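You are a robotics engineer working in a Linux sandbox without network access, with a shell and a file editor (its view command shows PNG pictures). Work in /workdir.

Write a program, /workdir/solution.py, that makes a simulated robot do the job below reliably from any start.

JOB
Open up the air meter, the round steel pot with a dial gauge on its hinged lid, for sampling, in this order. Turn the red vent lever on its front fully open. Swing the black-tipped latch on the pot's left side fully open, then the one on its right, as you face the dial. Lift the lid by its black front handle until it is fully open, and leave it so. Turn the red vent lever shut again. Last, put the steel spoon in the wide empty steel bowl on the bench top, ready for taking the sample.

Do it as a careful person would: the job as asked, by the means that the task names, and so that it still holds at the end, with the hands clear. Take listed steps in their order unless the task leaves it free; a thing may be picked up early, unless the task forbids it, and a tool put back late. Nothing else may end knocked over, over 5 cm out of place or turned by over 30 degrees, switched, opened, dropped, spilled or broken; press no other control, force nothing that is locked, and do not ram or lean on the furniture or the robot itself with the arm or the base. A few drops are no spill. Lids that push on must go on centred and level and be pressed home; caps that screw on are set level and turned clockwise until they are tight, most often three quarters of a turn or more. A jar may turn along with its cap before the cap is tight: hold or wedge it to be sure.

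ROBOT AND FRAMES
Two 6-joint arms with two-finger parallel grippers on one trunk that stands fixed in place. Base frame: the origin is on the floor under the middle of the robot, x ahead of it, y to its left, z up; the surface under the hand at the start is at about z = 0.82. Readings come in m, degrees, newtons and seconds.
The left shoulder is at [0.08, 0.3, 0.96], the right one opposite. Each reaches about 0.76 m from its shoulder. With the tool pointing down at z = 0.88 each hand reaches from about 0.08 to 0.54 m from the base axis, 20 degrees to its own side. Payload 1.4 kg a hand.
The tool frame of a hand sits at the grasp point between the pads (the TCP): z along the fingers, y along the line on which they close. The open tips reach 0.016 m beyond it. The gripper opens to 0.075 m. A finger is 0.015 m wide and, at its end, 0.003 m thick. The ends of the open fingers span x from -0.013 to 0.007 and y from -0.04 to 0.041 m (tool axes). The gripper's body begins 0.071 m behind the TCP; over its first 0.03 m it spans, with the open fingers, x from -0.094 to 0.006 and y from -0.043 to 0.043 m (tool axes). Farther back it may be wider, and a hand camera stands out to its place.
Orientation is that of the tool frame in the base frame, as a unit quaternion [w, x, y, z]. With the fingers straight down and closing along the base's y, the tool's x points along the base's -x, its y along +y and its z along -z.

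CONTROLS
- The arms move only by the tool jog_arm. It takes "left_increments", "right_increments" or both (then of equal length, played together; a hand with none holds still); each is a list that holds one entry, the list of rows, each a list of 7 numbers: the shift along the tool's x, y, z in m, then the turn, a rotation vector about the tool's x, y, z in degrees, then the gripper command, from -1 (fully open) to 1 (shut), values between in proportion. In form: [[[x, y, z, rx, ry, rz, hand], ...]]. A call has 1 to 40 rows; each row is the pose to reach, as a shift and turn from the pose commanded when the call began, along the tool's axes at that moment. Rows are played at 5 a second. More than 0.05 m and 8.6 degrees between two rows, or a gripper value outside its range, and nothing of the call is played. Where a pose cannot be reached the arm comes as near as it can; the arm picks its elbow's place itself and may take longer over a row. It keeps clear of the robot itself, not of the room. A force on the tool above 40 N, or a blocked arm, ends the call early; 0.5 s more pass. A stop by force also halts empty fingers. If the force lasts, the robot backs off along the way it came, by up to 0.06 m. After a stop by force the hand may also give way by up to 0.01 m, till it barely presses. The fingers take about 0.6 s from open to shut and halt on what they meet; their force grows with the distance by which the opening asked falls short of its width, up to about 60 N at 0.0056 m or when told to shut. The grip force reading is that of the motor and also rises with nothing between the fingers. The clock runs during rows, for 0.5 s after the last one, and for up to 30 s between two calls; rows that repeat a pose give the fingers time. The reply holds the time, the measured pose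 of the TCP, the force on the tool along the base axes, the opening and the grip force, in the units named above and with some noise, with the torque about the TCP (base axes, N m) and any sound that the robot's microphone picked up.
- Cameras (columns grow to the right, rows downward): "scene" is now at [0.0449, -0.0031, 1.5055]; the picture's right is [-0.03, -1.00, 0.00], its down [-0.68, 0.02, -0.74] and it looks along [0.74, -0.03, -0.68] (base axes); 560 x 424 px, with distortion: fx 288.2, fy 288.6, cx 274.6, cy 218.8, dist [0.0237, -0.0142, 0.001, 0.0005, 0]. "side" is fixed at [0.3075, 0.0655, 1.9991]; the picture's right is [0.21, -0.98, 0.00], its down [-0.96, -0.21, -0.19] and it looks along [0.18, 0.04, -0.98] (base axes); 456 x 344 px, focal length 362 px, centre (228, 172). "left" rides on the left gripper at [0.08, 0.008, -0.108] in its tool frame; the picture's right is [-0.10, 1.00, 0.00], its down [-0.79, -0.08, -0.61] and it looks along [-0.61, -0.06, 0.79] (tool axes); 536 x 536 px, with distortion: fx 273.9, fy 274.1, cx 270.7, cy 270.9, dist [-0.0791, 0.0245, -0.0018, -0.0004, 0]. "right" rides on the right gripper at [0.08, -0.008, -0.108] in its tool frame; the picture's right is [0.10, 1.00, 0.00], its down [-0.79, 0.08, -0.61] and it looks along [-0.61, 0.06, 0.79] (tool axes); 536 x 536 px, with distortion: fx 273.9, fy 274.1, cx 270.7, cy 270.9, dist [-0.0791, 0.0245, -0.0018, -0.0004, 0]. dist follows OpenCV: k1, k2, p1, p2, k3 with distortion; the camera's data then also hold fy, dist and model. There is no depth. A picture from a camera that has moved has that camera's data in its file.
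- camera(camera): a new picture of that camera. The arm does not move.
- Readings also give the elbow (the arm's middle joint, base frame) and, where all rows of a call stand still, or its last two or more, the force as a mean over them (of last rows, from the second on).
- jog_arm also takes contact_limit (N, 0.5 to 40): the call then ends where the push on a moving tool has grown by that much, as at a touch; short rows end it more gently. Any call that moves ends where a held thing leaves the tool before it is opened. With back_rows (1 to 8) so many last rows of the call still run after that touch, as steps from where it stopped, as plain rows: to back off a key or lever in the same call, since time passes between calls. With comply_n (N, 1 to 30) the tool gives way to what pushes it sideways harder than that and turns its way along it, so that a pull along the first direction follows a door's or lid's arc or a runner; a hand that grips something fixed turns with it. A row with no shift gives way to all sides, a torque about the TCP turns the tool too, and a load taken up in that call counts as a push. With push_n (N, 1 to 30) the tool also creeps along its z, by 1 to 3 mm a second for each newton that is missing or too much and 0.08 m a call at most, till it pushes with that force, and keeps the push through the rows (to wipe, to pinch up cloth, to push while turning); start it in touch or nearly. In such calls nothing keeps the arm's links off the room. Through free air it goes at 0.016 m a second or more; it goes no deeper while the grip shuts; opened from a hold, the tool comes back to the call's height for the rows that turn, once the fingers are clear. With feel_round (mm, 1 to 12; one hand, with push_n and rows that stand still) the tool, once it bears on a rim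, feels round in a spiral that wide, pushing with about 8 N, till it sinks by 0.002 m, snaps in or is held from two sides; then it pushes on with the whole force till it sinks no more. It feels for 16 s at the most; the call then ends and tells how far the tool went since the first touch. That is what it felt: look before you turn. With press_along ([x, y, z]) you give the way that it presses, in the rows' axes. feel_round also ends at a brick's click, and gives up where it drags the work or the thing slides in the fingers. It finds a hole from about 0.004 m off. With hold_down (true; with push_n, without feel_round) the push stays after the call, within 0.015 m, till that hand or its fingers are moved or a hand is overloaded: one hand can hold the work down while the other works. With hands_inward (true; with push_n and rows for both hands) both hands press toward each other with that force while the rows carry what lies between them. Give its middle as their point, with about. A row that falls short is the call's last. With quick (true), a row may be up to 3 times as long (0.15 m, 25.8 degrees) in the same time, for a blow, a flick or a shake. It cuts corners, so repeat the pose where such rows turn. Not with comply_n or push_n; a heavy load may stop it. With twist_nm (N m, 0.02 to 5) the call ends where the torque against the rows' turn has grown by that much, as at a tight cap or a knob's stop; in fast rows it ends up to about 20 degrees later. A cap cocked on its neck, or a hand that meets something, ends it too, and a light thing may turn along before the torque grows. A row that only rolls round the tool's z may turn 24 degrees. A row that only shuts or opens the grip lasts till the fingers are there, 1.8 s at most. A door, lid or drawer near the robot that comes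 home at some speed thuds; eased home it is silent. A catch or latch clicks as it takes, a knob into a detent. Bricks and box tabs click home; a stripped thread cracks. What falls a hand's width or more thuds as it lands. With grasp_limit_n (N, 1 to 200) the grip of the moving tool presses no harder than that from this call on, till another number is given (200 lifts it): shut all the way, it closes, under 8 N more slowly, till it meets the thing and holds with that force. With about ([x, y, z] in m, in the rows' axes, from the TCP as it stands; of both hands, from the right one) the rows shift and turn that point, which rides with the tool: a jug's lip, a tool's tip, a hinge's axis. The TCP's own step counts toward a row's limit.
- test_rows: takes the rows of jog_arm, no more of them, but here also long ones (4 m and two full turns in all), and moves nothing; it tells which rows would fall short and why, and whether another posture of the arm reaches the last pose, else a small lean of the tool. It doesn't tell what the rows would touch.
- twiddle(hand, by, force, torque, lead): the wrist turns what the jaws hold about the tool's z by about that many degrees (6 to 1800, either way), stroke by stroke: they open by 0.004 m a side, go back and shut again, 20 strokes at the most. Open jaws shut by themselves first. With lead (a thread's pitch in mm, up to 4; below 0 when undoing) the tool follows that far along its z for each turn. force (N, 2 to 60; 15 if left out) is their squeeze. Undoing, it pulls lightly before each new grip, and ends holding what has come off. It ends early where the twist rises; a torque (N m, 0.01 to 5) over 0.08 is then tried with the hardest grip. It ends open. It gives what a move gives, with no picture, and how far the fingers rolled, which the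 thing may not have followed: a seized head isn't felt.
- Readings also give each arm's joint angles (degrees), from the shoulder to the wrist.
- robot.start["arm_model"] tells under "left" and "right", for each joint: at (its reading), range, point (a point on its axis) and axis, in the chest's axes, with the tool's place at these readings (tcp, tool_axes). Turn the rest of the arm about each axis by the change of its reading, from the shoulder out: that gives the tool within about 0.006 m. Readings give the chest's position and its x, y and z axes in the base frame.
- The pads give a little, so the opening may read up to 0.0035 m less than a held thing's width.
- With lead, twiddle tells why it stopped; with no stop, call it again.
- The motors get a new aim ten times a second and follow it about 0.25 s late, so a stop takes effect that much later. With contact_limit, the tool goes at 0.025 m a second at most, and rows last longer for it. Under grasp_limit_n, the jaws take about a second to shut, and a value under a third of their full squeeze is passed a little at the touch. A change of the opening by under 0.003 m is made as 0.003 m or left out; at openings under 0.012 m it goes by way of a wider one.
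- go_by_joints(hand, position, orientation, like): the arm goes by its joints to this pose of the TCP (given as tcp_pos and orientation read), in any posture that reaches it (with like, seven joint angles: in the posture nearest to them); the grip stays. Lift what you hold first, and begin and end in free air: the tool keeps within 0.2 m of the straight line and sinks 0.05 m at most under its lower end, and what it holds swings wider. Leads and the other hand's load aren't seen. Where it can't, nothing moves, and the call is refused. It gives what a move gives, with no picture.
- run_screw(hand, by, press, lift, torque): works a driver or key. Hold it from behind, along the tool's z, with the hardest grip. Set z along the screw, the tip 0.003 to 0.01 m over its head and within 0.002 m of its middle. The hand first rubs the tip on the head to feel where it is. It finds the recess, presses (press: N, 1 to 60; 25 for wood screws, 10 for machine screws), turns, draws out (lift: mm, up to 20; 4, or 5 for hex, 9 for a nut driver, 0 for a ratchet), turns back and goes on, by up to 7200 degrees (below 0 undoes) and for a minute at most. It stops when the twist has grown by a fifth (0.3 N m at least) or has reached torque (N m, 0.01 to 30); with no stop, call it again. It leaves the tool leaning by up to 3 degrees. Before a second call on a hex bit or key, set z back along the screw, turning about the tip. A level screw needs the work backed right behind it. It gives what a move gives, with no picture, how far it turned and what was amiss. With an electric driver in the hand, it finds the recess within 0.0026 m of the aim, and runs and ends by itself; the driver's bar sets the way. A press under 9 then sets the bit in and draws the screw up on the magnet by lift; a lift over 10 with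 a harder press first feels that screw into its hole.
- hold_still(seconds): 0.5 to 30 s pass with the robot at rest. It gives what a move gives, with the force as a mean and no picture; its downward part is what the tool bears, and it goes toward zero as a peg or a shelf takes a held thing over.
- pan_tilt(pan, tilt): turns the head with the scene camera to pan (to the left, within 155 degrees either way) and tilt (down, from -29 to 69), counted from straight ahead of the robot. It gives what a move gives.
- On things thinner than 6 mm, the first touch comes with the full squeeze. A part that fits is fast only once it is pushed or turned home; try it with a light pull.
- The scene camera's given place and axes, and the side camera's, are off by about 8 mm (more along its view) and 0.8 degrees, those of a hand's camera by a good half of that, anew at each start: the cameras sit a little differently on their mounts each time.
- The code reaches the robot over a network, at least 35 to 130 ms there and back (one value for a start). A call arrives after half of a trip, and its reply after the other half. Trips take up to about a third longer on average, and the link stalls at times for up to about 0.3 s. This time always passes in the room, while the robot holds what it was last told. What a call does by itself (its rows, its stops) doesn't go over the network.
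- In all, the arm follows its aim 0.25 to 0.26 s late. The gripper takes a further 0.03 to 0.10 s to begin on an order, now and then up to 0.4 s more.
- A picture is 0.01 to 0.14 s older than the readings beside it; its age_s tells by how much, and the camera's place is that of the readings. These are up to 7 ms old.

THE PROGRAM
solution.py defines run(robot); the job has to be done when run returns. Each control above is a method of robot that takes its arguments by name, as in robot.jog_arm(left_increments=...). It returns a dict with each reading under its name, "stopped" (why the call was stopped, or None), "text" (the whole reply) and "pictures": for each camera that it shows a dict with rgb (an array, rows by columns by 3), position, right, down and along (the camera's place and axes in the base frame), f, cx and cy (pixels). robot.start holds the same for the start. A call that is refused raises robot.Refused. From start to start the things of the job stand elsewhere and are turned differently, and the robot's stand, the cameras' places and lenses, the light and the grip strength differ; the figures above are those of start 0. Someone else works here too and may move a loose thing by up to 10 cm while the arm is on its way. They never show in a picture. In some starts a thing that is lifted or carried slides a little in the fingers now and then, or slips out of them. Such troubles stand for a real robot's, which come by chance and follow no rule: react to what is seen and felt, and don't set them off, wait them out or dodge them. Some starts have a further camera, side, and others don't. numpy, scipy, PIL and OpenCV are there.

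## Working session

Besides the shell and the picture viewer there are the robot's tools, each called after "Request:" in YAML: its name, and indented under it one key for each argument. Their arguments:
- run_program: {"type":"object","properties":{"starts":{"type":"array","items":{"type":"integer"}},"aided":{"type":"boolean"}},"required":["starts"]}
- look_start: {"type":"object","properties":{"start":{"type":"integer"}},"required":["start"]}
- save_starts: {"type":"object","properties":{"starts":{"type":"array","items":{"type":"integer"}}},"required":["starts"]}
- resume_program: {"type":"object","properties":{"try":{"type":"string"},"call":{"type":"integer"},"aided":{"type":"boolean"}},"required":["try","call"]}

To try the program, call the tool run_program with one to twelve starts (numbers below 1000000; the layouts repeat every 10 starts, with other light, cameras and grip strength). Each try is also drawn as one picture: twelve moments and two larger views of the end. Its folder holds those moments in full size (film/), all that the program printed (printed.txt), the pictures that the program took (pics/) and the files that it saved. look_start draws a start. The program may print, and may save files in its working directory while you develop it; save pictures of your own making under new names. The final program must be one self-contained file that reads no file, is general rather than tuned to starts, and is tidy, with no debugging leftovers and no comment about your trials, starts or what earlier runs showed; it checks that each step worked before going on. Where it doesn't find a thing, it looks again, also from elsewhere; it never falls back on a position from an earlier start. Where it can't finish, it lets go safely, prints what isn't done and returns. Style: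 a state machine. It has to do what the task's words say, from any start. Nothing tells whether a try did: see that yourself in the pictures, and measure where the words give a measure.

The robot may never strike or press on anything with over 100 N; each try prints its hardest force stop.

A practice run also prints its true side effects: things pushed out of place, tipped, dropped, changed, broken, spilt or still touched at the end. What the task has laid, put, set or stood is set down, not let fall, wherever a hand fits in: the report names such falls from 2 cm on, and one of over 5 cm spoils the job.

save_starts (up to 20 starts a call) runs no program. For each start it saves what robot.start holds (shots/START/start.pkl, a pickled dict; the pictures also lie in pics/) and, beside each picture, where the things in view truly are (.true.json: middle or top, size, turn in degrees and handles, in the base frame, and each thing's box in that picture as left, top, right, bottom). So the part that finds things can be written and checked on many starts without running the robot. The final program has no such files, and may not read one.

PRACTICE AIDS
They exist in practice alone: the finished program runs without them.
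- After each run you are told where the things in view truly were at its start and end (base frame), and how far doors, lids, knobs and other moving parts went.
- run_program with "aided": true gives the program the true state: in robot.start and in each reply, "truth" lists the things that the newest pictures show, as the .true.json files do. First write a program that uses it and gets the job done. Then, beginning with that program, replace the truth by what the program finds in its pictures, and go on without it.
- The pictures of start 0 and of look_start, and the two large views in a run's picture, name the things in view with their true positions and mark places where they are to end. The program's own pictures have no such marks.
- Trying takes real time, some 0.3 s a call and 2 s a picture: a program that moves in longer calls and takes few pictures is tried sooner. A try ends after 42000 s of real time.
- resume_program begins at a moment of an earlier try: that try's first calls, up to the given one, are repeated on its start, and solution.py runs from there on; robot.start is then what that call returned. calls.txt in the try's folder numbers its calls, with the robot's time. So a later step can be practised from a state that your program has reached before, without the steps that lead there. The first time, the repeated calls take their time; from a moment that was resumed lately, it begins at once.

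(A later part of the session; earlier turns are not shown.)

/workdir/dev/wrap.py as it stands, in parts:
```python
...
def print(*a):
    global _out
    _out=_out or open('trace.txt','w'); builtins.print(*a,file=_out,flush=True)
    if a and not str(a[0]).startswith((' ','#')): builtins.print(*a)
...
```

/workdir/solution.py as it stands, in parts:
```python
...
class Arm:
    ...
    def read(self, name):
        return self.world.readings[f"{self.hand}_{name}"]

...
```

View /workdir/runs/026_start776/film.png

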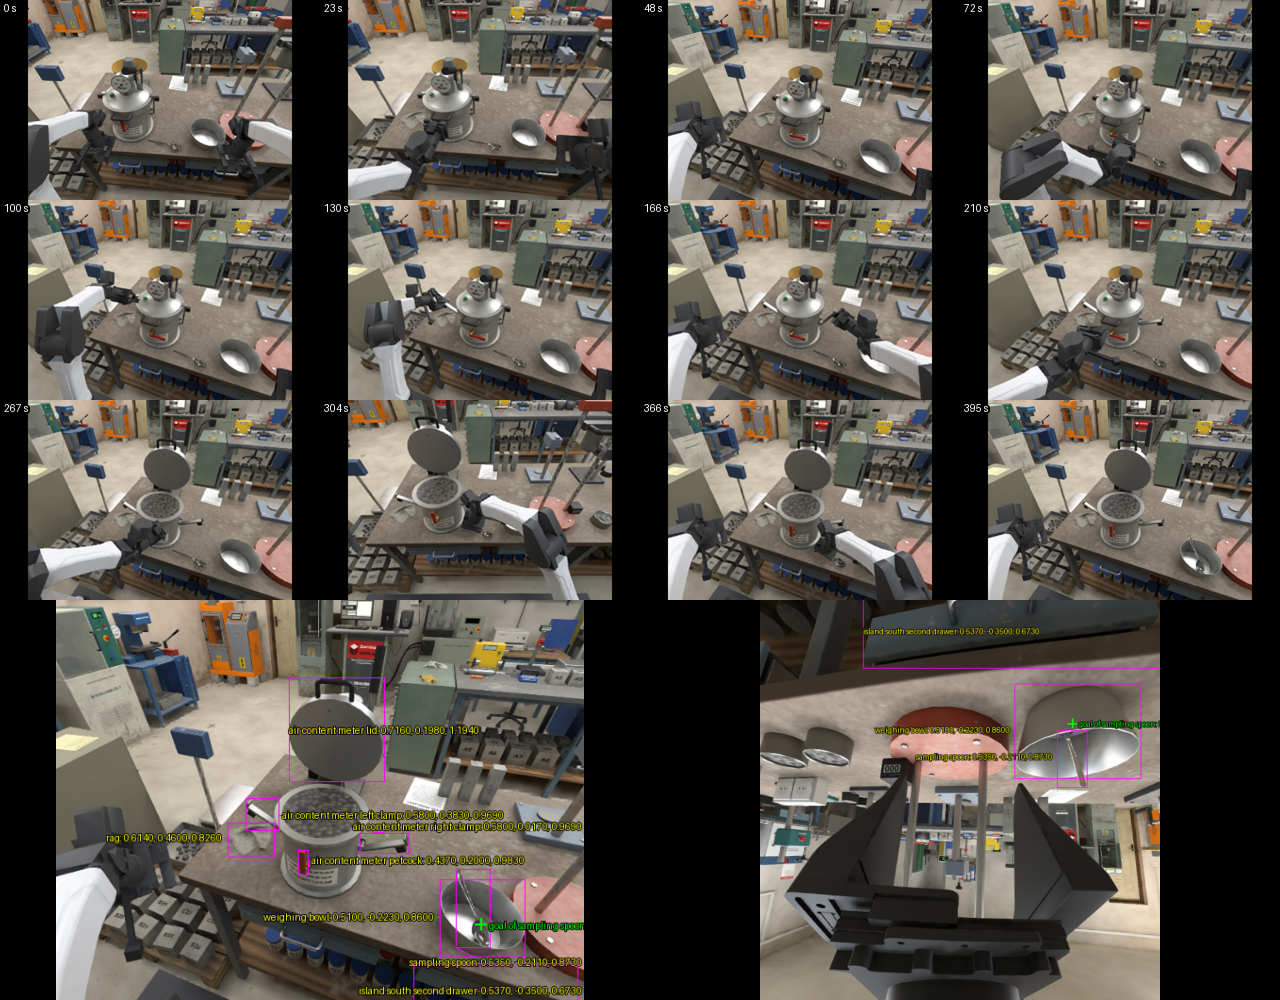

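View /workdir/runs/026_start1079/film.png

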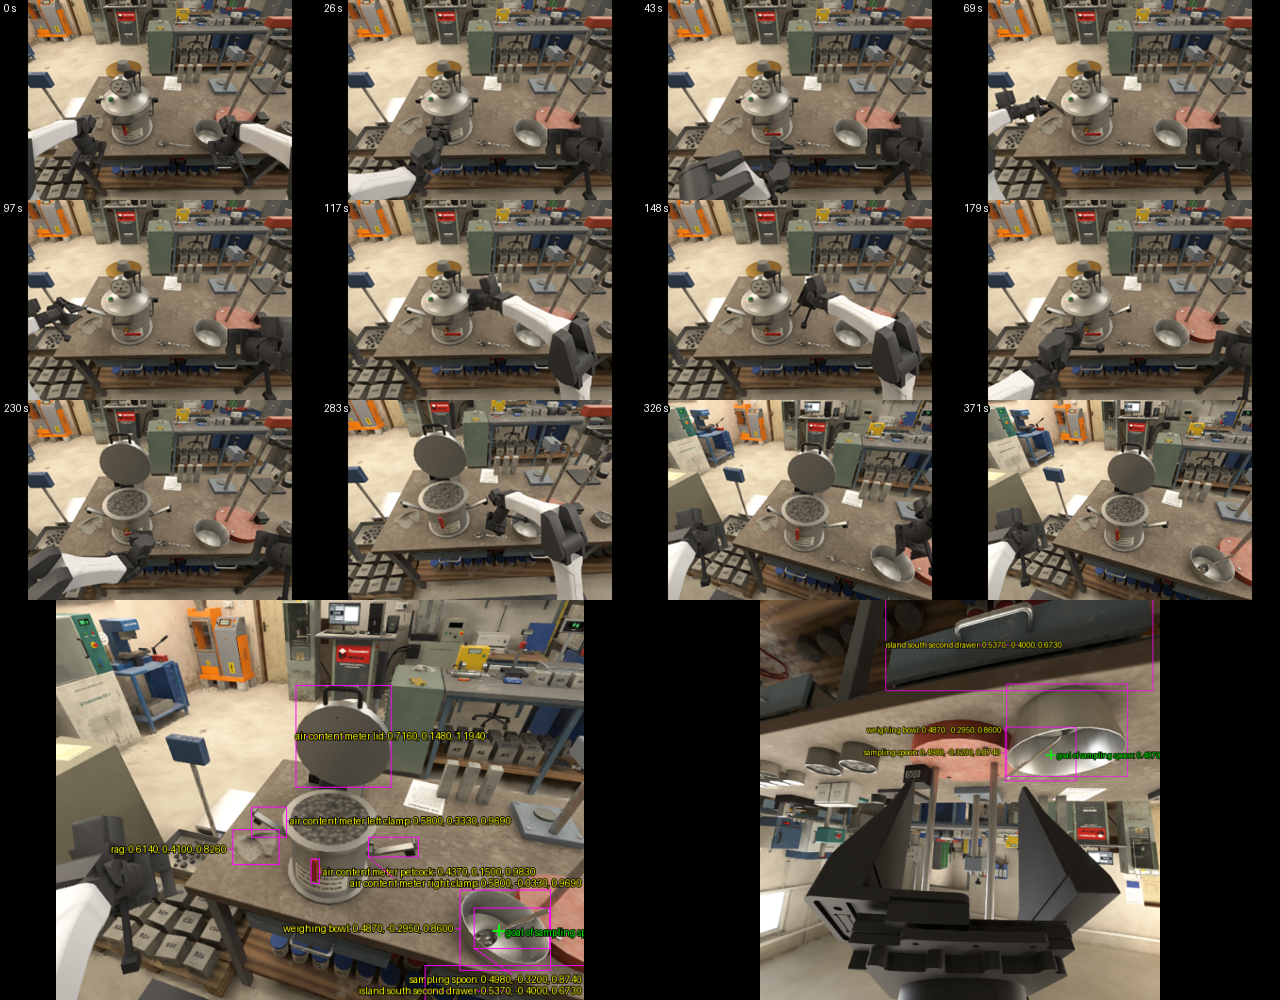

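Request:
run_program:
  starts: [20480,31751,42862,53973,64184,75295,86306,97417,108528,219639]

```text
start 20480: the program ran to its end; ended at 301 s after 191 calls; force stops 0; side effects: none; picture: runs/027_start20480/film.png
truly, at the start (base frame, m): air content meter petcock middle [0.437, 0.15, 0.983], turned to 0.0 degrees (shut 0.0, open 90.0); air content meter left clamp middle [0.58, 0.284, 1.016], turned to 0.0 degrees (shut 0.0, open 60.0); air content meter right clamp middle [0.58, 0.016, 1.016], turned to 0.0 degrees (shut 0.0, open 60.0); air content meter lid middle [0.577, 0.148, 1.082], turned to -0.0 degrees (shut 0.0, open 80.0); sampling spoon middle [0.528, -0.1, 0.829], turned -44.0 degrees; weighing bowl middle [0.546, -0.292, 0.86], turned 170.0 degrees; island south second drawer middle [0.537, -0.4, 0.673], slid to 0.0 (shut 0.0, open 0.26); air content meter main valve button middle [0.54, 0.215, 1.095], slid to -0.0 (shut 0.0, open 0.004); rag middle [0.614, 0.41, 0.826], its own corners [[0.607, 0.46, 0.821], [0.527, 0.397, 0.821], [0.576, 0.335, 0.821], [0.706, 0.376, 0.821]], 68% lying open; porous stone middle [0.497, 0.13, 0.655], turned -131.0 degrees; porous stone middle [0.544, 0.207, 0.655], turned -23.0 degrees; island south first drawer middle [0.537, 0.15, 0.673], slid to 0.0 (shut 0.0, open 0.26); air content meter gauge needle middle [0.522, 0.155, 1.16], turned to -0.0 degrees (shut 0.0, open 270.0)
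truly, at the end (base frame, m): air content meter petcock middle [0.437, 0.15, 0.983], turned to -0.0 degrees (shut 0.0, open 90.0); air content meter left clamp middle [0.58, 0.333, 0.969], turned to 60.0 degrees (shut 0.0, open 60.0); air content meter right clamp middle [0.58, -0.033, 0.969], turned to 60.0 degrees (shut 0.0, open 60.0); air content meter lid middle [0.716, 0.148, 1.194], turned to 80.0 degrees (shut 0.0, open 80.0); sampling spoon middle [0.555, -0.266, 0.873], turned -121.0 degrees; weighing bowl middle [0.546, -0.291, 0.86], turned 170.0 degrees; rag middle [0.614, 0.41, 0.826], its own corners [[0.607, 0.46, 0.821], [0.527, 0.397, 0.821], [0.576, 0.335, 0.821], [0.706, 0.376, 0.821]], 68% lying open; drop-hammer tester hammer middle [0.581, -0.5, 1.305], slid to 0.299 (shut -0.045, open 0.3); island south second drawer middle [0.537, -0.4, 0.673], slid to 0.0 (shut 0.0, open 0.26)
truly, parts that move: air content meter petcock turns from 0 (shut) to 90 (open) degrees: 0 at the start, 0 to 90 on the way, -0 at the end; air content meter left clamp turns from 0 (shut) to 60 (open) degrees: 0 at the start, 0 to 60 on the way, 60 at the end; air content meter right clamp turns from 0 (shut) to 60 (open) degrees: 0 at the start, 0 to 60 on the way, 60 at the end; air content meter lid turns from 0 (shut) to 80 (open) degrees: -0 at the start, -0 to 80 on the way, 80 at the end; island south second drawer slides from 0 (shut) to 260 (open) mm: 0 at the start, 0 to 0 on the way, 0 at the end; air content meter main valve button slides from 0 (shut) to 4 (open) mm: -0 at the start, -0 to -0 on the way, -0 at the end; island south first drawer slides from 0 (shut) to 260 (open) mm: 0 at the start, 0 to 0 on the way, 0 at the end; air content meter gauge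 needle turns from 0 (shut) to 270 (open) degrees: -0 at the start, -0 to -0 on the way, 0 at the end
The air meter is open, its vent is shut and the spoon is in the bowl.

start 31751: the program ran to its end; ended at 295 s after 192 calls; force stops 0; side effects: none; picture: runs/027_start31751/film.png
truly, at the start (base frame, m): air content meter petcock middle [0.437, 0.15, 0.983], turned to 0.0 degrees (shut 0.0, open 90.0); air content meter left clamp middle [0.58, 0.284, 1.016], turned to 0.0 degrees (shut 0.0, open 60.0); air content meter right clamp middle [0.58, 0.016, 1.016], turned to 0.0 degrees (shut 0.0, open 60.0); air content meter lid middle [0.577, 0.148, 1.082], turned to -0.0 degrees (shut 0.0, open 80.0); sampling spoon middle [0.539, -0.089, 0.829], turned 109.0 degrees; weighing bowl middle [0.487, -0.295, 0.86], turned -90.0 degrees; air content meter main valve button middle [0.54, 0.215, 1.095], slid to -0.0 (shut 0.0, open 0.004); island south second drawer middle [0.537, -0.4, 0.673], slid to 0.0 (shut 0.0, open 0.26); rag middle [0.614, 0.41, 0.826], its own corners [[0.607, 0.46, 0.821], [0.527, 0.397, 0.821], [0.576, 0.335, 0.821], [0.706, 0.376, 0.821]], 68% lying open; porous stone middle [0.497, 0.13, 0.655], turned -131.0 degrees; porous stone middle [0.544, 0.207, 0.655], turned -23.0 degrees; island south first drawer middle [0.537, 0.15, 0.673], slid to 0.0 (shut 0.0, open 0.26); air content meter gauge needle middle [0.522, 0.155, 1.16], turned to -0.0 degrees (shut 0.0, open 270.0)
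truly, at the end (base frame, m): air content meter petcock middle [0.437, 0.15, 0.983], turned to -0.0 degrees (shut 0.0, open 90.0); air content meter left clamp middle [0.58, 0.333, 0.969], turned to 60.0 degrees (shut 0.0, open 60.0); air content meter right clamp middle [0.58, -0.033, 0.969], turned to 60.0 degrees (shut 0.0, open 60.0); air content meter lid middle [0.716, 0.148, 1.194], turned to 80.0 degrees (shut 0.0, open 80.0); sampling spoon middle [0.508, -0.303, 0.873], turned -179.0 degrees; weighing bowl middle [0.487, -0.295, 0.86], turned -90.0 degrees; drop-hammer tester hammer middle [0.581, -0.5, 1.305], slid to 0.299 (shut -0.045, open 0.3); rag middle [0.614, 0.41, 0.826], its own corners [[0.607, 0.46, 0.821], [0.527, 0.397, 0.821], [0.576, 0.335, 0.821], [0.706, 0.376, 0.821]], 68% lying open; island south second drawer middle [0.537, -0.4, 0.673], slid to 0.0 (shut 0.0, open 0.26)
truly, parts that move: air content meter petcock turns from 0 (shut) to 90 (open) degrees: 0 at the start, 0 to 90 on the way, -0 at the end; air content meter left clamp turns from 0 (shut) to 60 (open) degrees: 0 at the start, 0 to 60 on the way, 60 at the end; air content meter right clamp turns from 0 (shut) to 60 (open) degrees: 0 at the start, 0 to 60 on the way, 60 at the end; air content meter lid turns from 0 (shut) to 80 (open) degrees: -0 at the start, -0 to 80 on the way, 80 at the end; air content meter main valve button slides from 0 (shut) to 4 (open) mm: -0 at the start, -0 to -0 on the way, -0 at the end; island south second drawer slides from 0 (shut) to 260 (open) mm: 0 at the start, 0 to 0 on the way, 0 at the end; island south first drawer slides from 0 (shut) to 260 (open) mm: 0 at the start, 0 to 0 on the way, 0 at the end; air content meter gauge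 needle turns from 0 (shut) to 270 (open) degrees: -0 at the start, -0 to -0 on the way, 0 at the end
The air meter is open, its vent is shut and the spoon is in the bowl.

start 42862: the program ran to its end; ended at 323 s after 191 calls; force stops 0; side effects: none; picture: runs/027_start42862/film.png
truly, at the start (base frame, m): air content meter petcock middle [0.437, 0.05, 0.983], turned to 0.0 degrees (shut 0.0, open 90.0); air content meter left clamp middle [0.58, 0.184, 1.016], turned to 0.0 degrees (shut 0.0, open 60.0); air content meter right clamp middle [0.58, -0.084, 1.016], turned to 0.0 degrees (shut 0.0, open 60.0); air content meter lid middle [0.577, 0.048, 1.082], turned to -0.0 degrees (shut 0.0, open 80.0); sampling spoon middle [0.522, -0.15, 0.829], turned 10.0 degrees; weighing bowl middle [0.578, -0.337, 0.86], turned 61.0 degrees; rag middle [0.614, 0.31, 0.826], its own corners [[0.607, 0.36, 0.821], [0.527, 0.297, 0.821], [0.576, 0.235, 0.821], [0.706, 0.276, 0.821]], 68% lying open; air content meter main valve button middle [0.54, 0.115, 1.095], slid to -0.0 (shut 0.0, open 0.004); island south second drawer middle [0.537, -0.5, 0.673], slid to 0.0 (shut 0.0, open 0.26); island south first drawer middle [0.537, 0.05, 0.673], slid to 0.0 (shut 0.0, open 0.26); air content meter gauge needle middle [0.522, 0.055, 1.16], turned to -0.0 degrees (shut 0.0, open 270.0)
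truly, at the end (base frame, m): air content meter petcock middle [0.437, 0.05, 0.983], turned to -0.0 degrees (shut 0.0, open 90.0); air content meter left clamp middle [0.58, 0.233, 0.969], turned to 60.0 degrees (shut 0.0, open 60.0); air content meter right clamp middle [0.58, -0.133, 0.969], turned to 60.0 degrees (shut 0.0, open 60.0); air content meter lid middle [0.716, 0.048, 1.194], turned to 80.0 degrees (shut 0.0, open 80.0); sampling spoon middle [0.574, -0.367, 0.875], turned 76.0 degrees; weighing bowl middle [0.578, -0.337, 0.86], turned 61.0 degrees; rag middle [0.614, 0.31, 0.826], its own corners [[0.607, 0.36, 0.821], [0.527, 0.297, 0.821], [0.576, 0.235, 0.821], [0.706, 0.276, 0.821]], 68% lying open; island south second drawer middle [0.537, -0.5, 0.673], slid to 0.0 (shut 0.0, open 0.26)
truly, parts that move: air content meter petcock turns from 0 (shut) to 90 (open) degrees: 0 at the start, 0 to 90 on the way, -0 at the end; air content meter left clamp turns from 0 (shut) to 60 (open) degrees: 0 at the start, 0 to 60 on the way, 60 at the end; air content meter right clamp turns from 0 (shut) to 60 (open) degrees: 0 at the start, 0 to 60 on the way, 60 at the end; air content meter lid turns from 0 (shut) to 80 (open) degrees: -0 at the start, -0 to 80 on the way, 80 at the end; air content meter main valve button slides from 0 (shut) to 4 (open) mm: -0 at the start, -0 to -0 on the way, -0 at the end; island south second drawer slides from 0 (shut) to 260 (open) mm: 0 at the start, 0 to 0 on the way, 0 at the end; island south first drawer slides from 0 (shut) to 260 (open) mm: 0 at the start, 0 to 0 on the way, 0 at the end; air content meter gauge needle turns from 0 (shut) to 270 (open) degrees: -0 at the start, -0 to -0 on the way, -0 at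 the end
The air meter is open, its vent is shut and the spoon is in the bowl.

start 53973: the program ran to its end; ended at 389 s after 199 calls; force stops 0; side effects: none; picture: runs/027_start53973/film.png
truly, at the start (base frame, m): air content meter petcock middle [0.415, 0.557, 0.983], turned to 0.0 degrees (shut 0.0, open 90.0); air content meter left clamp middle [0.422, 0.752, 1.016], turned to 0.0 degrees (shut 0.0, open 60.0); air content meter right clamp middle [0.611, 0.563, 1.016], turned to 0.0 degrees (shut 0.0, open 60.0); air content meter lid middle [0.515, 0.654, 1.082], turned to -0.0 degrees (shut 0.0, open 80.0); sampling spoon middle [0.614, 0.497, 0.829], turned -139.0 degrees; weighing bowl middle [0.765, 0.277, 0.86], turned -45.0 degrees; rag middle [0.356, 0.865, 0.826], its own corners [[0.316, 0.896, 0.821], [0.304, 0.795, 0.821], [0.383, 0.785, 0.821], [0.445, 0.907, 0.821]], 68% lying open; air content meter main valve button middle [0.442, 0.675, 1.095], slid to -0.0 (shut 0.0, open 0.004); island south first drawer middle [0.486, 0.627, 0.673], slid to 0.0 (shut 0.0, open 0.26)
truly, at the end (base frame, m): air content meter petcock middle [0.415, 0.557, 0.983], turned to -0.0 degrees (shut 0.0, open 90.0); air content meter left clamp middle [0.387, 0.787, 0.969], turned to 60.0 degrees (shut 0.0, open 60.0); air content meter right clamp middle [0.646, 0.528, 0.969], turned to 60.0 degrees (shut 0.0, open 60.0); air content meter lid middle [0.613, 0.752, 1.194], turned to 80.0 degrees (shut 0.0, open 80.0); sampling spoon middle [0.783, 0.273, 0.872], turned 163.0 degrees; weighing bowl middle [0.765, 0.277, 0.86], turned -45.0 degrees
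truly, parts that move: air content meter petcock turns from 0 (shut) to 90 (open) degrees: 0 at the start, 0 to 90 on the way, -0 at the end; air content meter left clamp turns from 0 (shut) to 60 (open) degrees: 0 at the start, 0 to 60 on the way, 60 at the end; air content meter right clamp turns from 0 (shut) to 60 (open) degrees: 0 at the start, 0 to 60 on the way, 60 at the end; air content meter lid turns from 0 (shut) to 80 (open) degrees: -0 at the start, -0 to 80 on the way, 80 at the end; air content meter main valve button slides from 0 (shut) to 4 (open) mm: -0 at the start, -0 to -0 on the way, -0 at the end; island south first drawer slides from 0 (shut) to 260 (open) mm: 0 at the start, 0 to 0 on the way, 0 at the end; air content meter pump lever turns from -28 (shut) to 0 (open) degrees: -28 at the start, -28 to -28 on the way, -28 at the end; air content meter gauge needle turns from 0 (shut) to 270 (open) degrees: -0 at the start, -0 to -0 on the way, -0 at the end
The air meter is open, its vent is shut and the spoon is in the bowl.

start 64184: the program ran to its end; ended at 365 s after 194 calls; force stops 0; side effects: none; picture: runs/027_start64184/film.png
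truly, at the start (base frame, m): air content meter petcock middle [0.415, 0.557, 0.983], turned to 0.0 degrees (shut 0.0, open 90.0); air content meter left clamp middle [0.422, 0.752, 1.016], turned to 0.0 degrees (shut 0.0, open 60.0); air content meter right clamp middle [0.611, 0.563, 1.016], turned to 0.0 degrees (shut 0.0, open 60.0); air content meter lid middle [0.515, 0.654, 1.082], turned to -0.0 degrees (shut 0.0, open 80.0); sampling spoon middle [0.643, 0.419, 0.829], turned -128.0 degrees; weighing bowl middle [0.801, 0.31, 0.86], turned -137.0 degrees; rag middle [0.356, 0.865, 0.826], its own corners [[0.316, 0.896, 0.821], [0.304, 0.795, 0.821], [0.383, 0.785, 0.821], [0.445, 0.907, 0.821]], 68% lying open; air content meter main valve button middle [0.442, 0.675, 1.095], slid to -0.0 (shut 0.0, open 0.004); island south first drawer middle [0.486, 0.627, 0.673], slid to 0.0 (shut 0.0, open 0.26)
truly, at the end (base frame, m): air content meter petcock middle [0.415, 0.557, 0.983], turned to -0.0 degrees (shut 0.0, open 90.0); air content meter left clamp middle [0.387, 0.787, 0.969], turned to 60.0 degrees (shut 0.0, open 60.0); air content meter right clamp middle [0.646, 0.528, 0.969], turned to 60.0 degrees (shut 0.0, open 60.0); air content meter lid middle [0.613, 0.752, 1.194], turned to 80.0 degrees (shut 0.0, open 80.0); sampling spoon middle [0.822, 0.324, 0.872], turned 179.0 degrees; weighing bowl middle [0.801, 0.31, 0.86], turned -137.0 degrees
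truly, parts that move: air content meter petcock turns from 0 (shut) to 90 (open) degrees: 0 at the start, 0 to 90 on the way, -0 at the end; air content meter left clamp turns from 0 (shut) to 60 (open) degrees: 0 at the start, 0 to 60 on the way, 60 at the end; air content meter right clamp turns from 0 (shut) to 60 (open) degrees: 0 at the start, 0 to 60 on the way, 60 at the end; air content meter lid turns from 0 (shut) to 80 (open) degrees: -0 at the start, -0 to 80 on the way, 80 at the end; air content meter main valve button slides from 0 (shut) to 4 (open) mm: -0 at the start, -0 to -0 on the way, -0 at the end; island south first drawer slides from 0 (shut) to 260 (open) mm: 0 at the start, 0 to 0 on the way, 0 at the end; air content meter pump lever turns from -28 (shut) to 0 (open) degrees: -28 at the start, -28 to -28 on the way, -28 at the end; air content meter gauge needle turns from 0 (shut) to 270 (open) degrees: -0 at the start, -0 to -0 on the way, -0 at the end
The air meter is open, its vent is shut and the spoon is in the bowl.

start 75295: the program ran to its end; ended at 300 s after 194 calls; force stops 1, the hardest at 40 N; side effects: none; picture: runs/027_start75295/film.png
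truly, at the start (base frame, m): air content meter petcock middle [0.437, 0.05, 0.983], turned to 0.0 degrees (shut 0.0, open 90.0); air content meter left clamp middle [0.58, 0.184, 1.016], turned to 0.0 degrees (shut 0.0, open 60.0); air content meter right clamp middle [0.58, -0.084, 1.016], turned to 0.0 degrees (shut 0.0, open 60.0); air content meter lid middle [0.577, 0.048, 1.082], turned to -0.0 degrees (shut 0.0, open 80.0); sampling spoon middle [0.453, -0.171, 0.829], turned 129.0 degrees; weighing bowl middle [0.502, -0.398, 0.86], turned -84.0 degrees; rag middle [0.614, 0.31, 0.826], its own corners [[0.607, 0.36, 0.821], [0.527, 0.297, 0.821], [0.576, 0.235, 0.821], [0.706, 0.276, 0.821]], 68% lying open; air content meter main valve button middle [0.54, 0.115, 1.095], slid to -0.0 (shut 0.0, open 0.004); island south first drawer middle [0.537, 0.05, 0.673], slid to 0.0 (shut 0.0, open 0.26); porous stone middle [0.497, 0.03, 0.655], turned -131.0 degrees; island south second drawer middle [0.537, -0.5, 0.673], slid to 0.0 (shut 0.0, open 0.26)
truly, at the end (base frame, m): air content meter petcock middle [0.437, 0.05, 0.983], turned to -0.0 degrees (shut 0.0, open 90.0); air content meter left clamp middle [0.58, 0.233, 0.969], turned to 60.0 degrees (shut 0.0, open 60.0); air content meter right clamp middle [0.58, -0.133, 0.97], turned to 59.6 degrees (shut 0.0, open 60.0); air content meter lid middle [0.716, 0.048, 1.194], turned to 80.0 degrees (shut 0.0, open 80.0); sampling spoon middle [0.53, -0.404, 0.874], turned 165.0 degrees; weighing bowl middle [0.502, -0.398, 0.86], turned -84.0 degrees; rag middle [0.614, 0.31, 0.826], its own corners [[0.607, 0.36, 0.821], [0.527, 0.297, 0.821], [0.576, 0.235, 0.821], [0.706, 0.276, 0.821]], 68%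 lying open; island south second drawer middle [0.537, -0.5, 0.673], slid to 0.0 (shut 0.0, open 0.26)
truly, parts that move: air content meter petcock turns from 0 (shut) to 90 (open) degrees: 0 at the start, 0 to 90 on the way, -0 at the end; air content meter left clamp turns from 0 (shut) to 60 (open) degrees: 0 at the start, 0 to 60 on the way, 60 at the end; air content meter right clamp turns from 0 (shut) to 60 (open) degrees: 0 at the start, 0 to 60 on the way, 59.6 at the end; air content meter lid turns from 0 (shut) to 80 (open) degrees: -0 at the start, -0 to 80 on the way, 80 at the end; air content meter main valve button slides from 0 (shut) to 4 (open) mm: -0 at the start, -0 to -0 on the way, -0 at the end; island south first drawer slides from 0 (shut) to 260 (open) mm: 0 at the start, 0 to 0 on the way, 0 at the end; island south second drawer slides from 0 (shut) to 260 (open) mm: 0 at the start, 0 to 0 on the way, 0 at the end; air content meter pump lever turns from -28 (shut) to 0 (open) degrees: -28 at the start, -28 to -28 on the way, -28 at the end
The air meter is open, its vent is shut and the spoon is in the bowl.

start 86306: the program ran to its end; ended at 297 s after 190 calls; force stops 0; side effects: none; picture: runs/027_start86306/film.png
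truly, at the start (base frame, m): air content meter petcock middle [0.437, 0.2, 0.983], turned to 0.0 degrees (shut 0.0, open 90.0); air content meter left clamp middle [0.58, 0.334, 1.016], turned to 0.0 degrees (shut 0.0, open 60.0); air content meter right clamp middle [0.58, 0.066, 1.016], turned to 0.0 degrees (shut 0.0, open 60.0); air content meter lid middle [0.577, 0.198, 1.082], turned to -0.0 degrees (shut 0.0, open 80.0); sampling spoon middle [0.459, 0.004, 0.829], turned -104.0 degrees; weighing bowl middle [0.51, -0.223, 0.86], turned 101.0 degrees; air content meter main valve button middle [0.54, 0.265, 1.095], slid to -0.0 (shut 0.0, open 0.004); island south second drawer middle [0.537, -0.35, 0.673], slid to 0.0 (shut 0.0, open 0.26); porous stone middle [0.497, 0.18, 0.655], turned -131.0 degrees; island south first drawer middle [0.537, 0.2, 0.673], slid to 0.0 (shut 0.0, open 0.26); rag middle [0.614, 0.46, 0.826], its own corners [[0.607, 0.51, 0.821], [0.527, 0.447, 0.821], [0.576, 0.385, 0.821], [0.706, 0.426, 0.821]], 68% lying open; air content meter pump lever middle [0.499, 0.14, 1.249], turned to -28.0 degrees (shut -28.0, open 0.0)
truly, at the end (base frame, m): air content meter petcock middle [0.437, 0.2, 0.983], turned to -0.0 degrees (shut 0.0, open 90.0); air content meter left clamp middle [0.58, 0.383, 0.969], turned to 60.0 degrees (shut 0.0, open 60.0); air content meter right clamp middle [0.58, 0.017, 0.969], turned to 60.0 degrees (shut 0.0, open 60.0); air content meter lid middle [0.716, 0.198, 1.194], turned to 80.0 degrees (shut 0.0, open 80.0); sampling spoon middle [0.528, -0.217, 0.872], turned -163.0 degrees; weighing bowl middle [0.51, -0.223, 0.86], turned 101.0 degrees; drop-hammer tester hammer middle [0.581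, -0.45, 1.305], slid to 0.299 (shut -0.045, open 0.3); island south second drawer middle [0.537, -0.35, 0.673], slid to 0.0 (shut 0.0, open 0.26); rag middle [0.614, 0.46, 0.826], its own corners [[0.607, 0.51, 0.821], [0.527, 0.447, 0.821], [0.576, 0.385, 0.821], [0.706, 0.426, 0.821]], 68% lying open
truly, parts that move: air content meter petcock turns from 0 (shut) to 90 (open) degrees: 0 at the start, 0 to 90 on the way, -0 at the end; air content meter left clamp turns from 0 (shut) to 60 (open) degrees: 0 at the start, 0 to 60 on the way, 60 at the end; air content meter right clamp turns from 0 (shut) to 60 (open) degrees: 0 at the start, 0 to 60 on the way, 60 at the end; air content meter lid turns from 0 (shut) to 80 (open) degrees: -0 at the start, -0 to 80 on the way, 80 at the end; air content meter main valve button slides from 0 (shut) to 4 (open) mm: -0 at the start, -0 to -0 on the way, -0 at the end; island south second drawer slides from 0 (shut) to 260 (open) mm: 0 at the start, 0 to 0 on the way, 0 at the end; island south first drawer slides from 0 (shut) to 260 (open) mm: 0 at the start, 0 to 0 on the way, 0 at the end; air content meter pump lever turns from -28 (shut) to 0 (open) degrees: -28 at the start, -28 to -28 on the way, -28 at the end
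The air meter is open, its vent is shut and the spoon is in the bowl.

start 97417: the program ran to its end; ended at 315 s after 194 calls; force stops 0; side effects: none; picture: runs/027_start97417/film.png
truly, at the start (base frame, m): air content meter petcock middle [0.437, 0.15, 0.983], turned to 0.0 degrees (shut 0.0, open 90.0); air content meter left clamp middle [0.58, 0.284, 1.016], turned to 0.0 degrees (shut 0.0, open 60.0); air content meter right clamp middle [0.58, 0.016, 1.016], turned to 0.0 degrees (shut 0.0, open 60.0); air content meter lid middle [0.577, 0.148, 1.082], turned to -0.0 degrees (shut 0.0, open 80.0); sampling spoon middle [0.508, -0.091, 0.829], turned -37.0 degrees; weighing bowl middle [0.487, -0.295, 0.86], turned -90.0 degrees; air content meter main valve button middle [0.54, 0.215, 1.095], slid to -0.0 (shut 0.0, open 0.004); island south second drawer middle [0.537, -0.4, 0.673], slid to 0.0 (shut 0.0, open 0.26); rag middle [0.614, 0.41, 0.826], its own corners [[0.607, 0.46, 0.821], [0.527, 0.397, 0.821], [0.576, 0.335, 0.821], [0.706, 0.376, 0.821]], 68% lying open; porous stone middle [0.497, 0.13, 0.655], turned -131.0 degrees; porous stone middle [0.544, 0.207, 0.655], turned -23.0 degrees; island south first drawer middle [0.537, 0.15, 0.673], slid to 0.0 (shut 0.0, open 0.26); air content meter gauge needle middle [0.522, 0.155, 1.16], turned to -0.0 degrees (shut 0.0, open 270.0)
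truly, at the end (base frame, m): air content meter petcock middle [0.437, 0.15, 0.983], turned to -0.0 degrees (shut 0.0, open 90.0); air content meter left clamp middle [0.58, 0.333, 0.969], turned to 60.0 degrees (shut 0.0, open 60.0); air content meter right clamp middle [0.58, -0.033, 0.969], turned to 60.0 degrees (shut 0.0, open 60.0); air content meter lid middle [0.716, 0.148, 1.194], turned to 80.0 degrees (shut 0.0, open 80.0); sampling spoon middle [0.485, -0.264, 0.874], turned -92.0 degrees; weighing bowl middle [0.487, -0.295, 0.86], turned -90.0 degrees; rag middle [0.614, 0.41, 0.826], its own corners [[0.607, 0.46, 0.821], [0.527, 0.397, 0.821], [0.576, 0.335, 0.821], [0.706, 0.376, 0.821]], 68% lying open; drop-hammer tester hammer middle [0.581, -0.5, 1.305], slid to 0.299 (shut -0.045, open 0.3); island south second drawer middle [0.537, -0.4, 0.673], slid to 0.0 (shut 0.0, open 0.26)
truly, parts that move: air content meter petcock turns from 0 (shut) to 90 (open) degrees: 0 at the start, 0 to 90 on the way, -0 at the end; air content meter left clamp turns from 0 (shut) to 60 (open) degrees: 0 at the start, 0 to 60 on the way, 60 at the end; air content meter right clamp turns from 0 (shut) to 60 (open) degrees: 0 at the start, 0 to 60 on the way, 60 at the end; air content meter lid turns from 0 (shut) to 80 (open) degrees: -0 at the start, -0 to 80 on the way, 80 at the end; air content meter main valve button slides from 0 (shut) to 4 (open) mm: -0 at the start, -0 to -0 on the way, -0 at the end; island south second drawer slides from 0 (shut) to 260 (open) mm: 0 at the start, 0 to 0 on the way, 0 at the end; island south first drawer slides from 0 (shut) to 260 (open) mm: 0 at the start, 0 to 0 on the way, 0 at the end; air content meter gauge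 needle turns from 0 (shut) to 270 (open) degrees: -0 at the start, -0 to -0 on the way, 0 at the end
The air meter is open, its vent is shut and the spoon is in the bowl.

start 108528: the program ran to its end; ended at 382 s after 217 calls; force stops 0; side effects: none; picture: runs/027_start108528/film.png
truly, at the start (base frame, m): air content meter petcock middle [0.437, 0.05, 0.983], turned to 0.0 degrees (shut 0.0, open 90.0); air content meter left clamp middle [0.58, 0.184, 1.016], turned to 0.0 degrees (shut 0.0, open 60.0); air content meter right clamp middle [0.58, -0.084, 1.016], turned to 0.0 degrees (shut 0.0, open 60.0); air content meter lid middle [0.577, 0.048, 1.082], turned to -0.0 degrees (shut 0.0, open 80.0); sampling spoon middle [0.484, -0.192, 0.829], turned -117.0 degrees; weighing bowl middle [0.487, -0.395, 0.86], turned -90.0 degrees; rag middle [0.614, 0.31, 0.826], its own corners [[0.607, 0.36, 0.821], [0.527, 0.297, 0.821], [0.576, 0.235, 0.821], [0.706, 0.276, 0.821]], 68% lying open; air content meter main valve button middle [0.54, 0.115, 1.095], slid to -0.0 (shut 0.0, open 0.004); porous stone middle [0.544, 0.107, 0.655], turned -23.0 degrees; island south first drawer middle [0.537, 0.05, 0.673], slid to 0.0 (shut 0.0, open 0.26); porous stone middle [0.497, 0.03, 0.655], turned -131.0 degrees; island south second drawer middle [0.537, -0.5, 0.673], slid to 0.0 (shut 0.0, open 0.26); air content meter gauge needle middle [0.522, 0.055, 1.16], turned to -0.0 degrees (shut 0.0, open 270.0)
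truly, at the end (base frame, m): air content meter petcock middle [0.437, 0.05, 0.983], turned to -0.0 degrees (shut 0.0, open 90.0); air content meter left clamp middle [0.58, 0.233, 0.969], turned to 60.0 degrees (shut 0.0, open 60.0); air content meter right clamp middle [0.58, -0.133, 0.969], turned to 60.0 degrees (shut 0.0, open 60.0); air content meter lid middle [0.716, 0.048, 1.194], turned to 80.0 degrees (shut 0.0, open 80.0); sampling spoon middle [0.515, -0.387, 0.874], turned -164.0 degrees; weighing bowl middle [0.487, -0.395, 0.86], turned -90.0 degrees; rag middle [0.614, 0.31, 0.826], its own corners [[0.607, 0.36, 0.821], [0.527, 0.297, 0.821], [0.576, 0.235, 0.821], [0.706, 0.276, 0.821]], 68% lying open
truly, parts that move: air content meter petcock turns from 0 (shut) to 90 (open) degrees: 0 at the start, 0 to 90 on the way, -0 at the end; air content meter left clamp turns from 0 (shut) to 60 (open) degrees: 0 at the start, 0 to 60 on the way, 60 at the end; air content meter right clamp turns from 0 (shut) to 60 (open) degrees: 0 at the start, 0 to 60 on the way, 60 at the end; air content meter lid turns from 0 (shut) to 80 (open) degrees: -0 at the start, -0 to 80 on the way, 80 at the end; air content meter main valve button slides from 0 (shut) to 4 (open) mm: -0 at the start, -0 to -0 on the way, -0 at the end; island south first drawer slides from 0 (shut) to 260 (open) mm: 0 at the start, 0 to 0 on the way, 0 at the end; island south second drawer slides from 0 (shut) to 260 (open) mm: 0 at the start, 0 to 0 on the way, 0 at the end; air content meter gauge needle turns from 0 (shut) to 270 (open) degrees: -0 at the start, -0 to -0 on the way, -0 at the end
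The air meter is open, its vent is shut and the spoon is in the bowl.

start 219639: the program ran to its end; ended at 307 s after 187 calls; force stops 0; side effects: none; picture: runs/027_start219639/film.png
truly, at the start (base frame, m): air content meter petcock middle [0.437, 0.15, 0.983], turned to 0.0 degrees (shut 0.0, open 90.0); air content meter left clamp middle [0.58, 0.284, 1.016], turned to 0.0 degrees (shut 0.0, open 60.0); air content meter right clamp middle [0.58, 0.016, 1.016], turned to 0.0 degrees (shut 0.0, open 60.0); air content meter lid middle [0.577, 0.148, 1.082], turned to -0.0 degrees (shut 0.0, open 80.0); sampling spoon middle [0.455, -0.093, 0.829], turned 83.0 degrees; weighing bowl middle [0.487, -0.295, 0.86], turned -90.0 degrees; air content meter main valve button middle [0.54, 0.215, 1.095], slid to -0.0 (shut 0.0, open 0.004); island south second drawer middle [0.537, -0.4, 0.673], slid to 0.0 (shut 0.0, open 0.26); rag middle [0.614, 0.41, 0.826], its own corners [[0.607, 0.46, 0.821], [0.527, 0.397, 0.821], [0.576, 0.335, 0.821], [0.706, 0.376, 0.821]], 68% lying open; porous stone middle [0.497, 0.13, 0.655], turned -131.0 degrees; porous stone middle [0.544, 0.207, 0.655], turned -23.0 degrees; island south first drawer middle [0.537, 0.15, 0.673], slid to 0.0 (shut 0.0, open 0.26); air content meter gauge needle middle [0.522, 0.155, 1.16], turned to -0.0 degrees (shut 0.0, open 270.0)
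truly, at the end (base frame, m): air content meter petcock middle [0.437, 0.15, 0.983], turned to -0.0 degrees (shut 0.0, open 90.0); air content meter left clamp middle [0.58, 0.333, 0.969], turned to 60.0 degrees (shut 0.0, open 60.0); air content meter right clamp middle [0.58, -0.033, 0.969], turned to 60.0 degrees (shut 0.0, open 60.0); air content meter lid middle [0.716, 0.148, 1.194], turned to 80.0 degrees (shut 0.0, open 80.0); sampling spoon middle [0.489, -0.263, 0.874], turned -91.0 degrees; weighing bowl middle [0.487, -0.295, 0.86], turned -90.0 degrees; rag middle [0.614, 0.41, 0.826], its own corners [[0.607, 0.46, 0.821], [0.527, 0.397, 0.821], [0.576, 0.335, 0.821], [0.706, 0.376, 0.821]], 68% lying open; drop-hammer tester hammer middle [0.581, -0.5, 1.305], slid to 0.299 (shut -0.045, open 0.3); island south second drawer middle [0.537, -0.4, 0.673], slid to 0.0 (shut 0.0, open 0.26)
truly, parts that move: air content meter petcock turns from 0 (shut) to 90 (open) degrees: 0 at the start, 0 to 90 on the way, -0 at the end; air content meter left clamp turns from 0 (shut) to 60 (open) degrees: 0 at the start, 0 to 60 on the way, 60 at the end; air content meter right clamp turns from 0 (shut) to 60 (open) degrees: 0 at the start, 0 to 60 on the way, 60 at the end; air content meter lid turns from 0 (shut) to 80 (open) degrees: -0 at the start, -0 to 80 on the way, 80 at the end; air content meter main valve button slides from 0 (shut) to 4 (open) mm: -0 at the start, -0 to -0 on the way, -0 at the end; island south second drawer slides from 0 (shut) to 260 (open) mm: 0 at the start, 0 to 0 on the way, 0 at the end; island south first drawer slides from 0 (shut) to 260 (open) mm: 0 at the start, 0 to 0 on the way, 0 at the end; air content meter gauge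 needle turns from 0 (shut) to 270 (open) degrees: -0 at the start, -0 to -0 on the way, 0 at the end
The air meter is open, its vent is shut and the spoon is in the bowl.
```

```bash
cd /workdir && md5sum solution.py && wc -l solution.py && python3 -c "import ast;ast.parse(open('solution.py').read());print('parses')" && grep -nE "open\(|np\.load|pickle|imread|imwrite|truth" solution.py; ls -d */ | head -30; find . -type d -name '*75295*' | head
```

```text
170085ab8a54464a53305e1e1901b427  solution.py
1750 solution.py
parses
__pycache__/
dev/
pics/
runs/
shots/
src/
start0/
tmp/
./runs/027_start75295
```

```bash
cd /workdir && for d in $(find . -type d -name '*75295*' | head -2); do echo "== $d"; ls $d; echo; cat $d/printed.txt; echo; wc -l $d/calls.txt; cut -c1-200 $d/calls.txt | head -220; done
```

```text
== ./runs/027_start75295
calls.txt
film
film.png
pics
printed.txt
solution.py

The air meter is open, its vent is shut and the spoon is in the bowl.

194 ./runs/027_start75295/calls.txt
1 0.9 s go_by_joints
2 3.2 s jog_arm
3 3.9 s go_by_joints
4 5.9 s jog_arm
5 6.9 s pan_tilt
6 7.0 s camera
7 11.2 s jog_arm
8 11.3 s camera
9 17.2 s jog_arm
10 17.2 s camera
11 19.7 s jog_arm
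12 20.6 s jog_arm
13 22.4 s jog_arm
14 23.1 s jog_arm
15 24.5 s jog_arm
16 25.6 s jog_arm
17 26.8 s jog_arm
18 27.9 s jog_arm
19 29.0 s jog_arm
20 30.2 s jog_arm
21 31.3 s jog_arm
22 32.5 s jog_arm
23 33.6 s jog_arm
24 35.1 s jog_arm
25 36.3 s jog_arm
26 37.8 s jog_arm
27 39.4 s jog_arm
28 39.4 s camera
29 47.8 s jog_arm
30 47.9 s camera
31 50.4 s jog_arm
32 51.3 s jog_arm
33 52.0 s jog_arm
34 53.6 s jog_arm
35 54.3 s jog_arm
36 55.1 s jog_arm
37 55.8 s jog_arm
38 57.1 s jog_arm
39 58.3 s jog_arm
40 59.4 s jog_arm
41 60.7 s jog_arm
42 61.8 s jog_arm
43 63.0 s jog_arm
44 64.1 s jog_arm
45 66.0 s jog_arm
46 67.2 s jog_arm
47 68.7 s jog_arm
48 70.3 s jog_arm
49 70.3 s camera
50 76.5 s jog_arm
51 76.6 s camera
52 79.7 s jog_arm
53 80.7 s jog_arm
54 81.4 s jog_arm
55 83.1 s jog_arm
56 85.1 s jog_arm
57 86.2 s jog_arm
58 87.4 s jog_arm
59 88.7 s jog_arm
60 89.8 s jog_arm
61 90.8 s jog_arm
62 91.9 s jog_arm
63 93.5 s jog_arm
64 95.5 s jog_arm
65 95.5 s camera
66 100.4 s jog_arm
67 102.5 s jog_arm
68 102.6 s camera
69 107.7 s jog_arm
70 107.7 s camera
71 110.3 s jog_arm
72 111.4 s jog_arm
73 112.1 s jog_arm
74 113.9 s jog_arm
75 114.6 s jog_arm
76 115.3 s jog_arm
77 116.7 s jog_arm
78 117.8 s jog_arm
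79 119.0 s jog_arm
80 120.1 s jog_arm
81 121.3 s jog_arm
82 122.4 s jog_arm
83 123.7 s jog_arm
84 124.8 s jog_arm
85 126.9 s jog_arm
86 128.1 s jog_arm
87 129.6 s jog_arm
88 130.8 s jog_arm
89 130.8 s camera
90 137.0 s jog_arm
91 137.0 s camera
92 139.9 s jog_arm
93 140.8 s jog_arm
94 142.6 s jog_arm
95 143.3 s jog_arm
96 145.3 s jog_arm
97 146.4 s jog_arm
98 147.7 s jog_arm
99 148.8 s jog_arm
100 149.9 s jog_arm
101 150.9 s jog_arm
102 152.0 s jog_arm
103 153.6 s jog_arm
104 154.7 s jog_arm
105 154.8 s camera
106 159.7 s jog_arm
107 165.3 s jog_arm
108 165.4 s camera
109 169.5 s jog_arm
110 170.5 s jog_arm
111 172.0 s jog_arm
112 172.8 s jog_arm
113 173.5 s jog_arm
114 175.8 s jog_arm
115 177.1 s jog_arm
116 178.2 s jog_arm
117 179.3 s jog_arm
118 180.5 s jog_arm
119 181.6 s jog_arm
120 182.8 s jog_arm
121 183.9 s jog_arm
122 185.0 s jog_arm
123 186.2 s jog_arm
124 187.3 s jog_arm
125 188.5 s jog_arm
126 189.6 s jog_arm
127 190.8 s jog_arm
128 191.9 s jog_arm
129 193.1 s jog_arm
130 194.2 s jog_arm
131 195.3 s jog_arm
132 196.5 s jog_arm
133 197.6 s jog_arm
134 198.8 s jog_arm
135 200.1 s jog_arm
136 200.9 s jog_arm
137 202.4 s jog_arm
138 204.0 s jog_arm
139 206.2 s jog_arm
140 206.2 s camera
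141 208.5 s go_by_joints
142 214.9 s jog_arm
143 214.9 s camera
144 219.4 s jog_arm
145 220.4 s jog_arm
146 222.1 s jog_arm
147 222.9 s jog_arm
148 224.4 s jog_arm
149 225.6 s jog_arm
150 226.7 s jog_arm
151 227.8 s jog_arm
152 229.1 s jog_arm
153 230.2 s jog_arm
154 231.4 s jog_arm
155 232.5 s jog_arm
156 233.7 s jog_arm
157 235.0 s jog_arm
158 236.6 s jog_arm
159 238.1 s jog_arm
160 239.3 s jog_arm
161 239.3 s camera
162 246.1 s jog_arm
163 247.2 s pan_tilt
164 247.2 s camera
165 254.5 s jog_arm
166 254.7 s camera
167 257.9 s jog_arm
168 260.5 s jog_arm
169 260.5 s camera
170 265.1 s jog_arm
171 265.1 s camera
172 269.6 s jog_arm
173 270.7 s jog_arm
174 271.5 s jog_arm
175 272.2 s jog_arm
176 272.9 s jog_arm
177 275.1 s jog_arm
178 277.4 s jog_arm
179 280.3 s jog_arm
180 282.9 s jog_arm
181 282.9 s camera
182 285.2 s jog_arm
183 285.9 s jog_arm
184 286.0 s camera
185 287.9 s jog_arm
186 289.1 s jog_arm
187 290.8 s jog_arm
188 292.2 s jog_arm
189 294.0 s jog_arm
190 295.3 s jog_arm
191 295.4 s camera
192 298.3 s jog_arm
193 299.5 s pan_tilt
194 299.6 s camera
```

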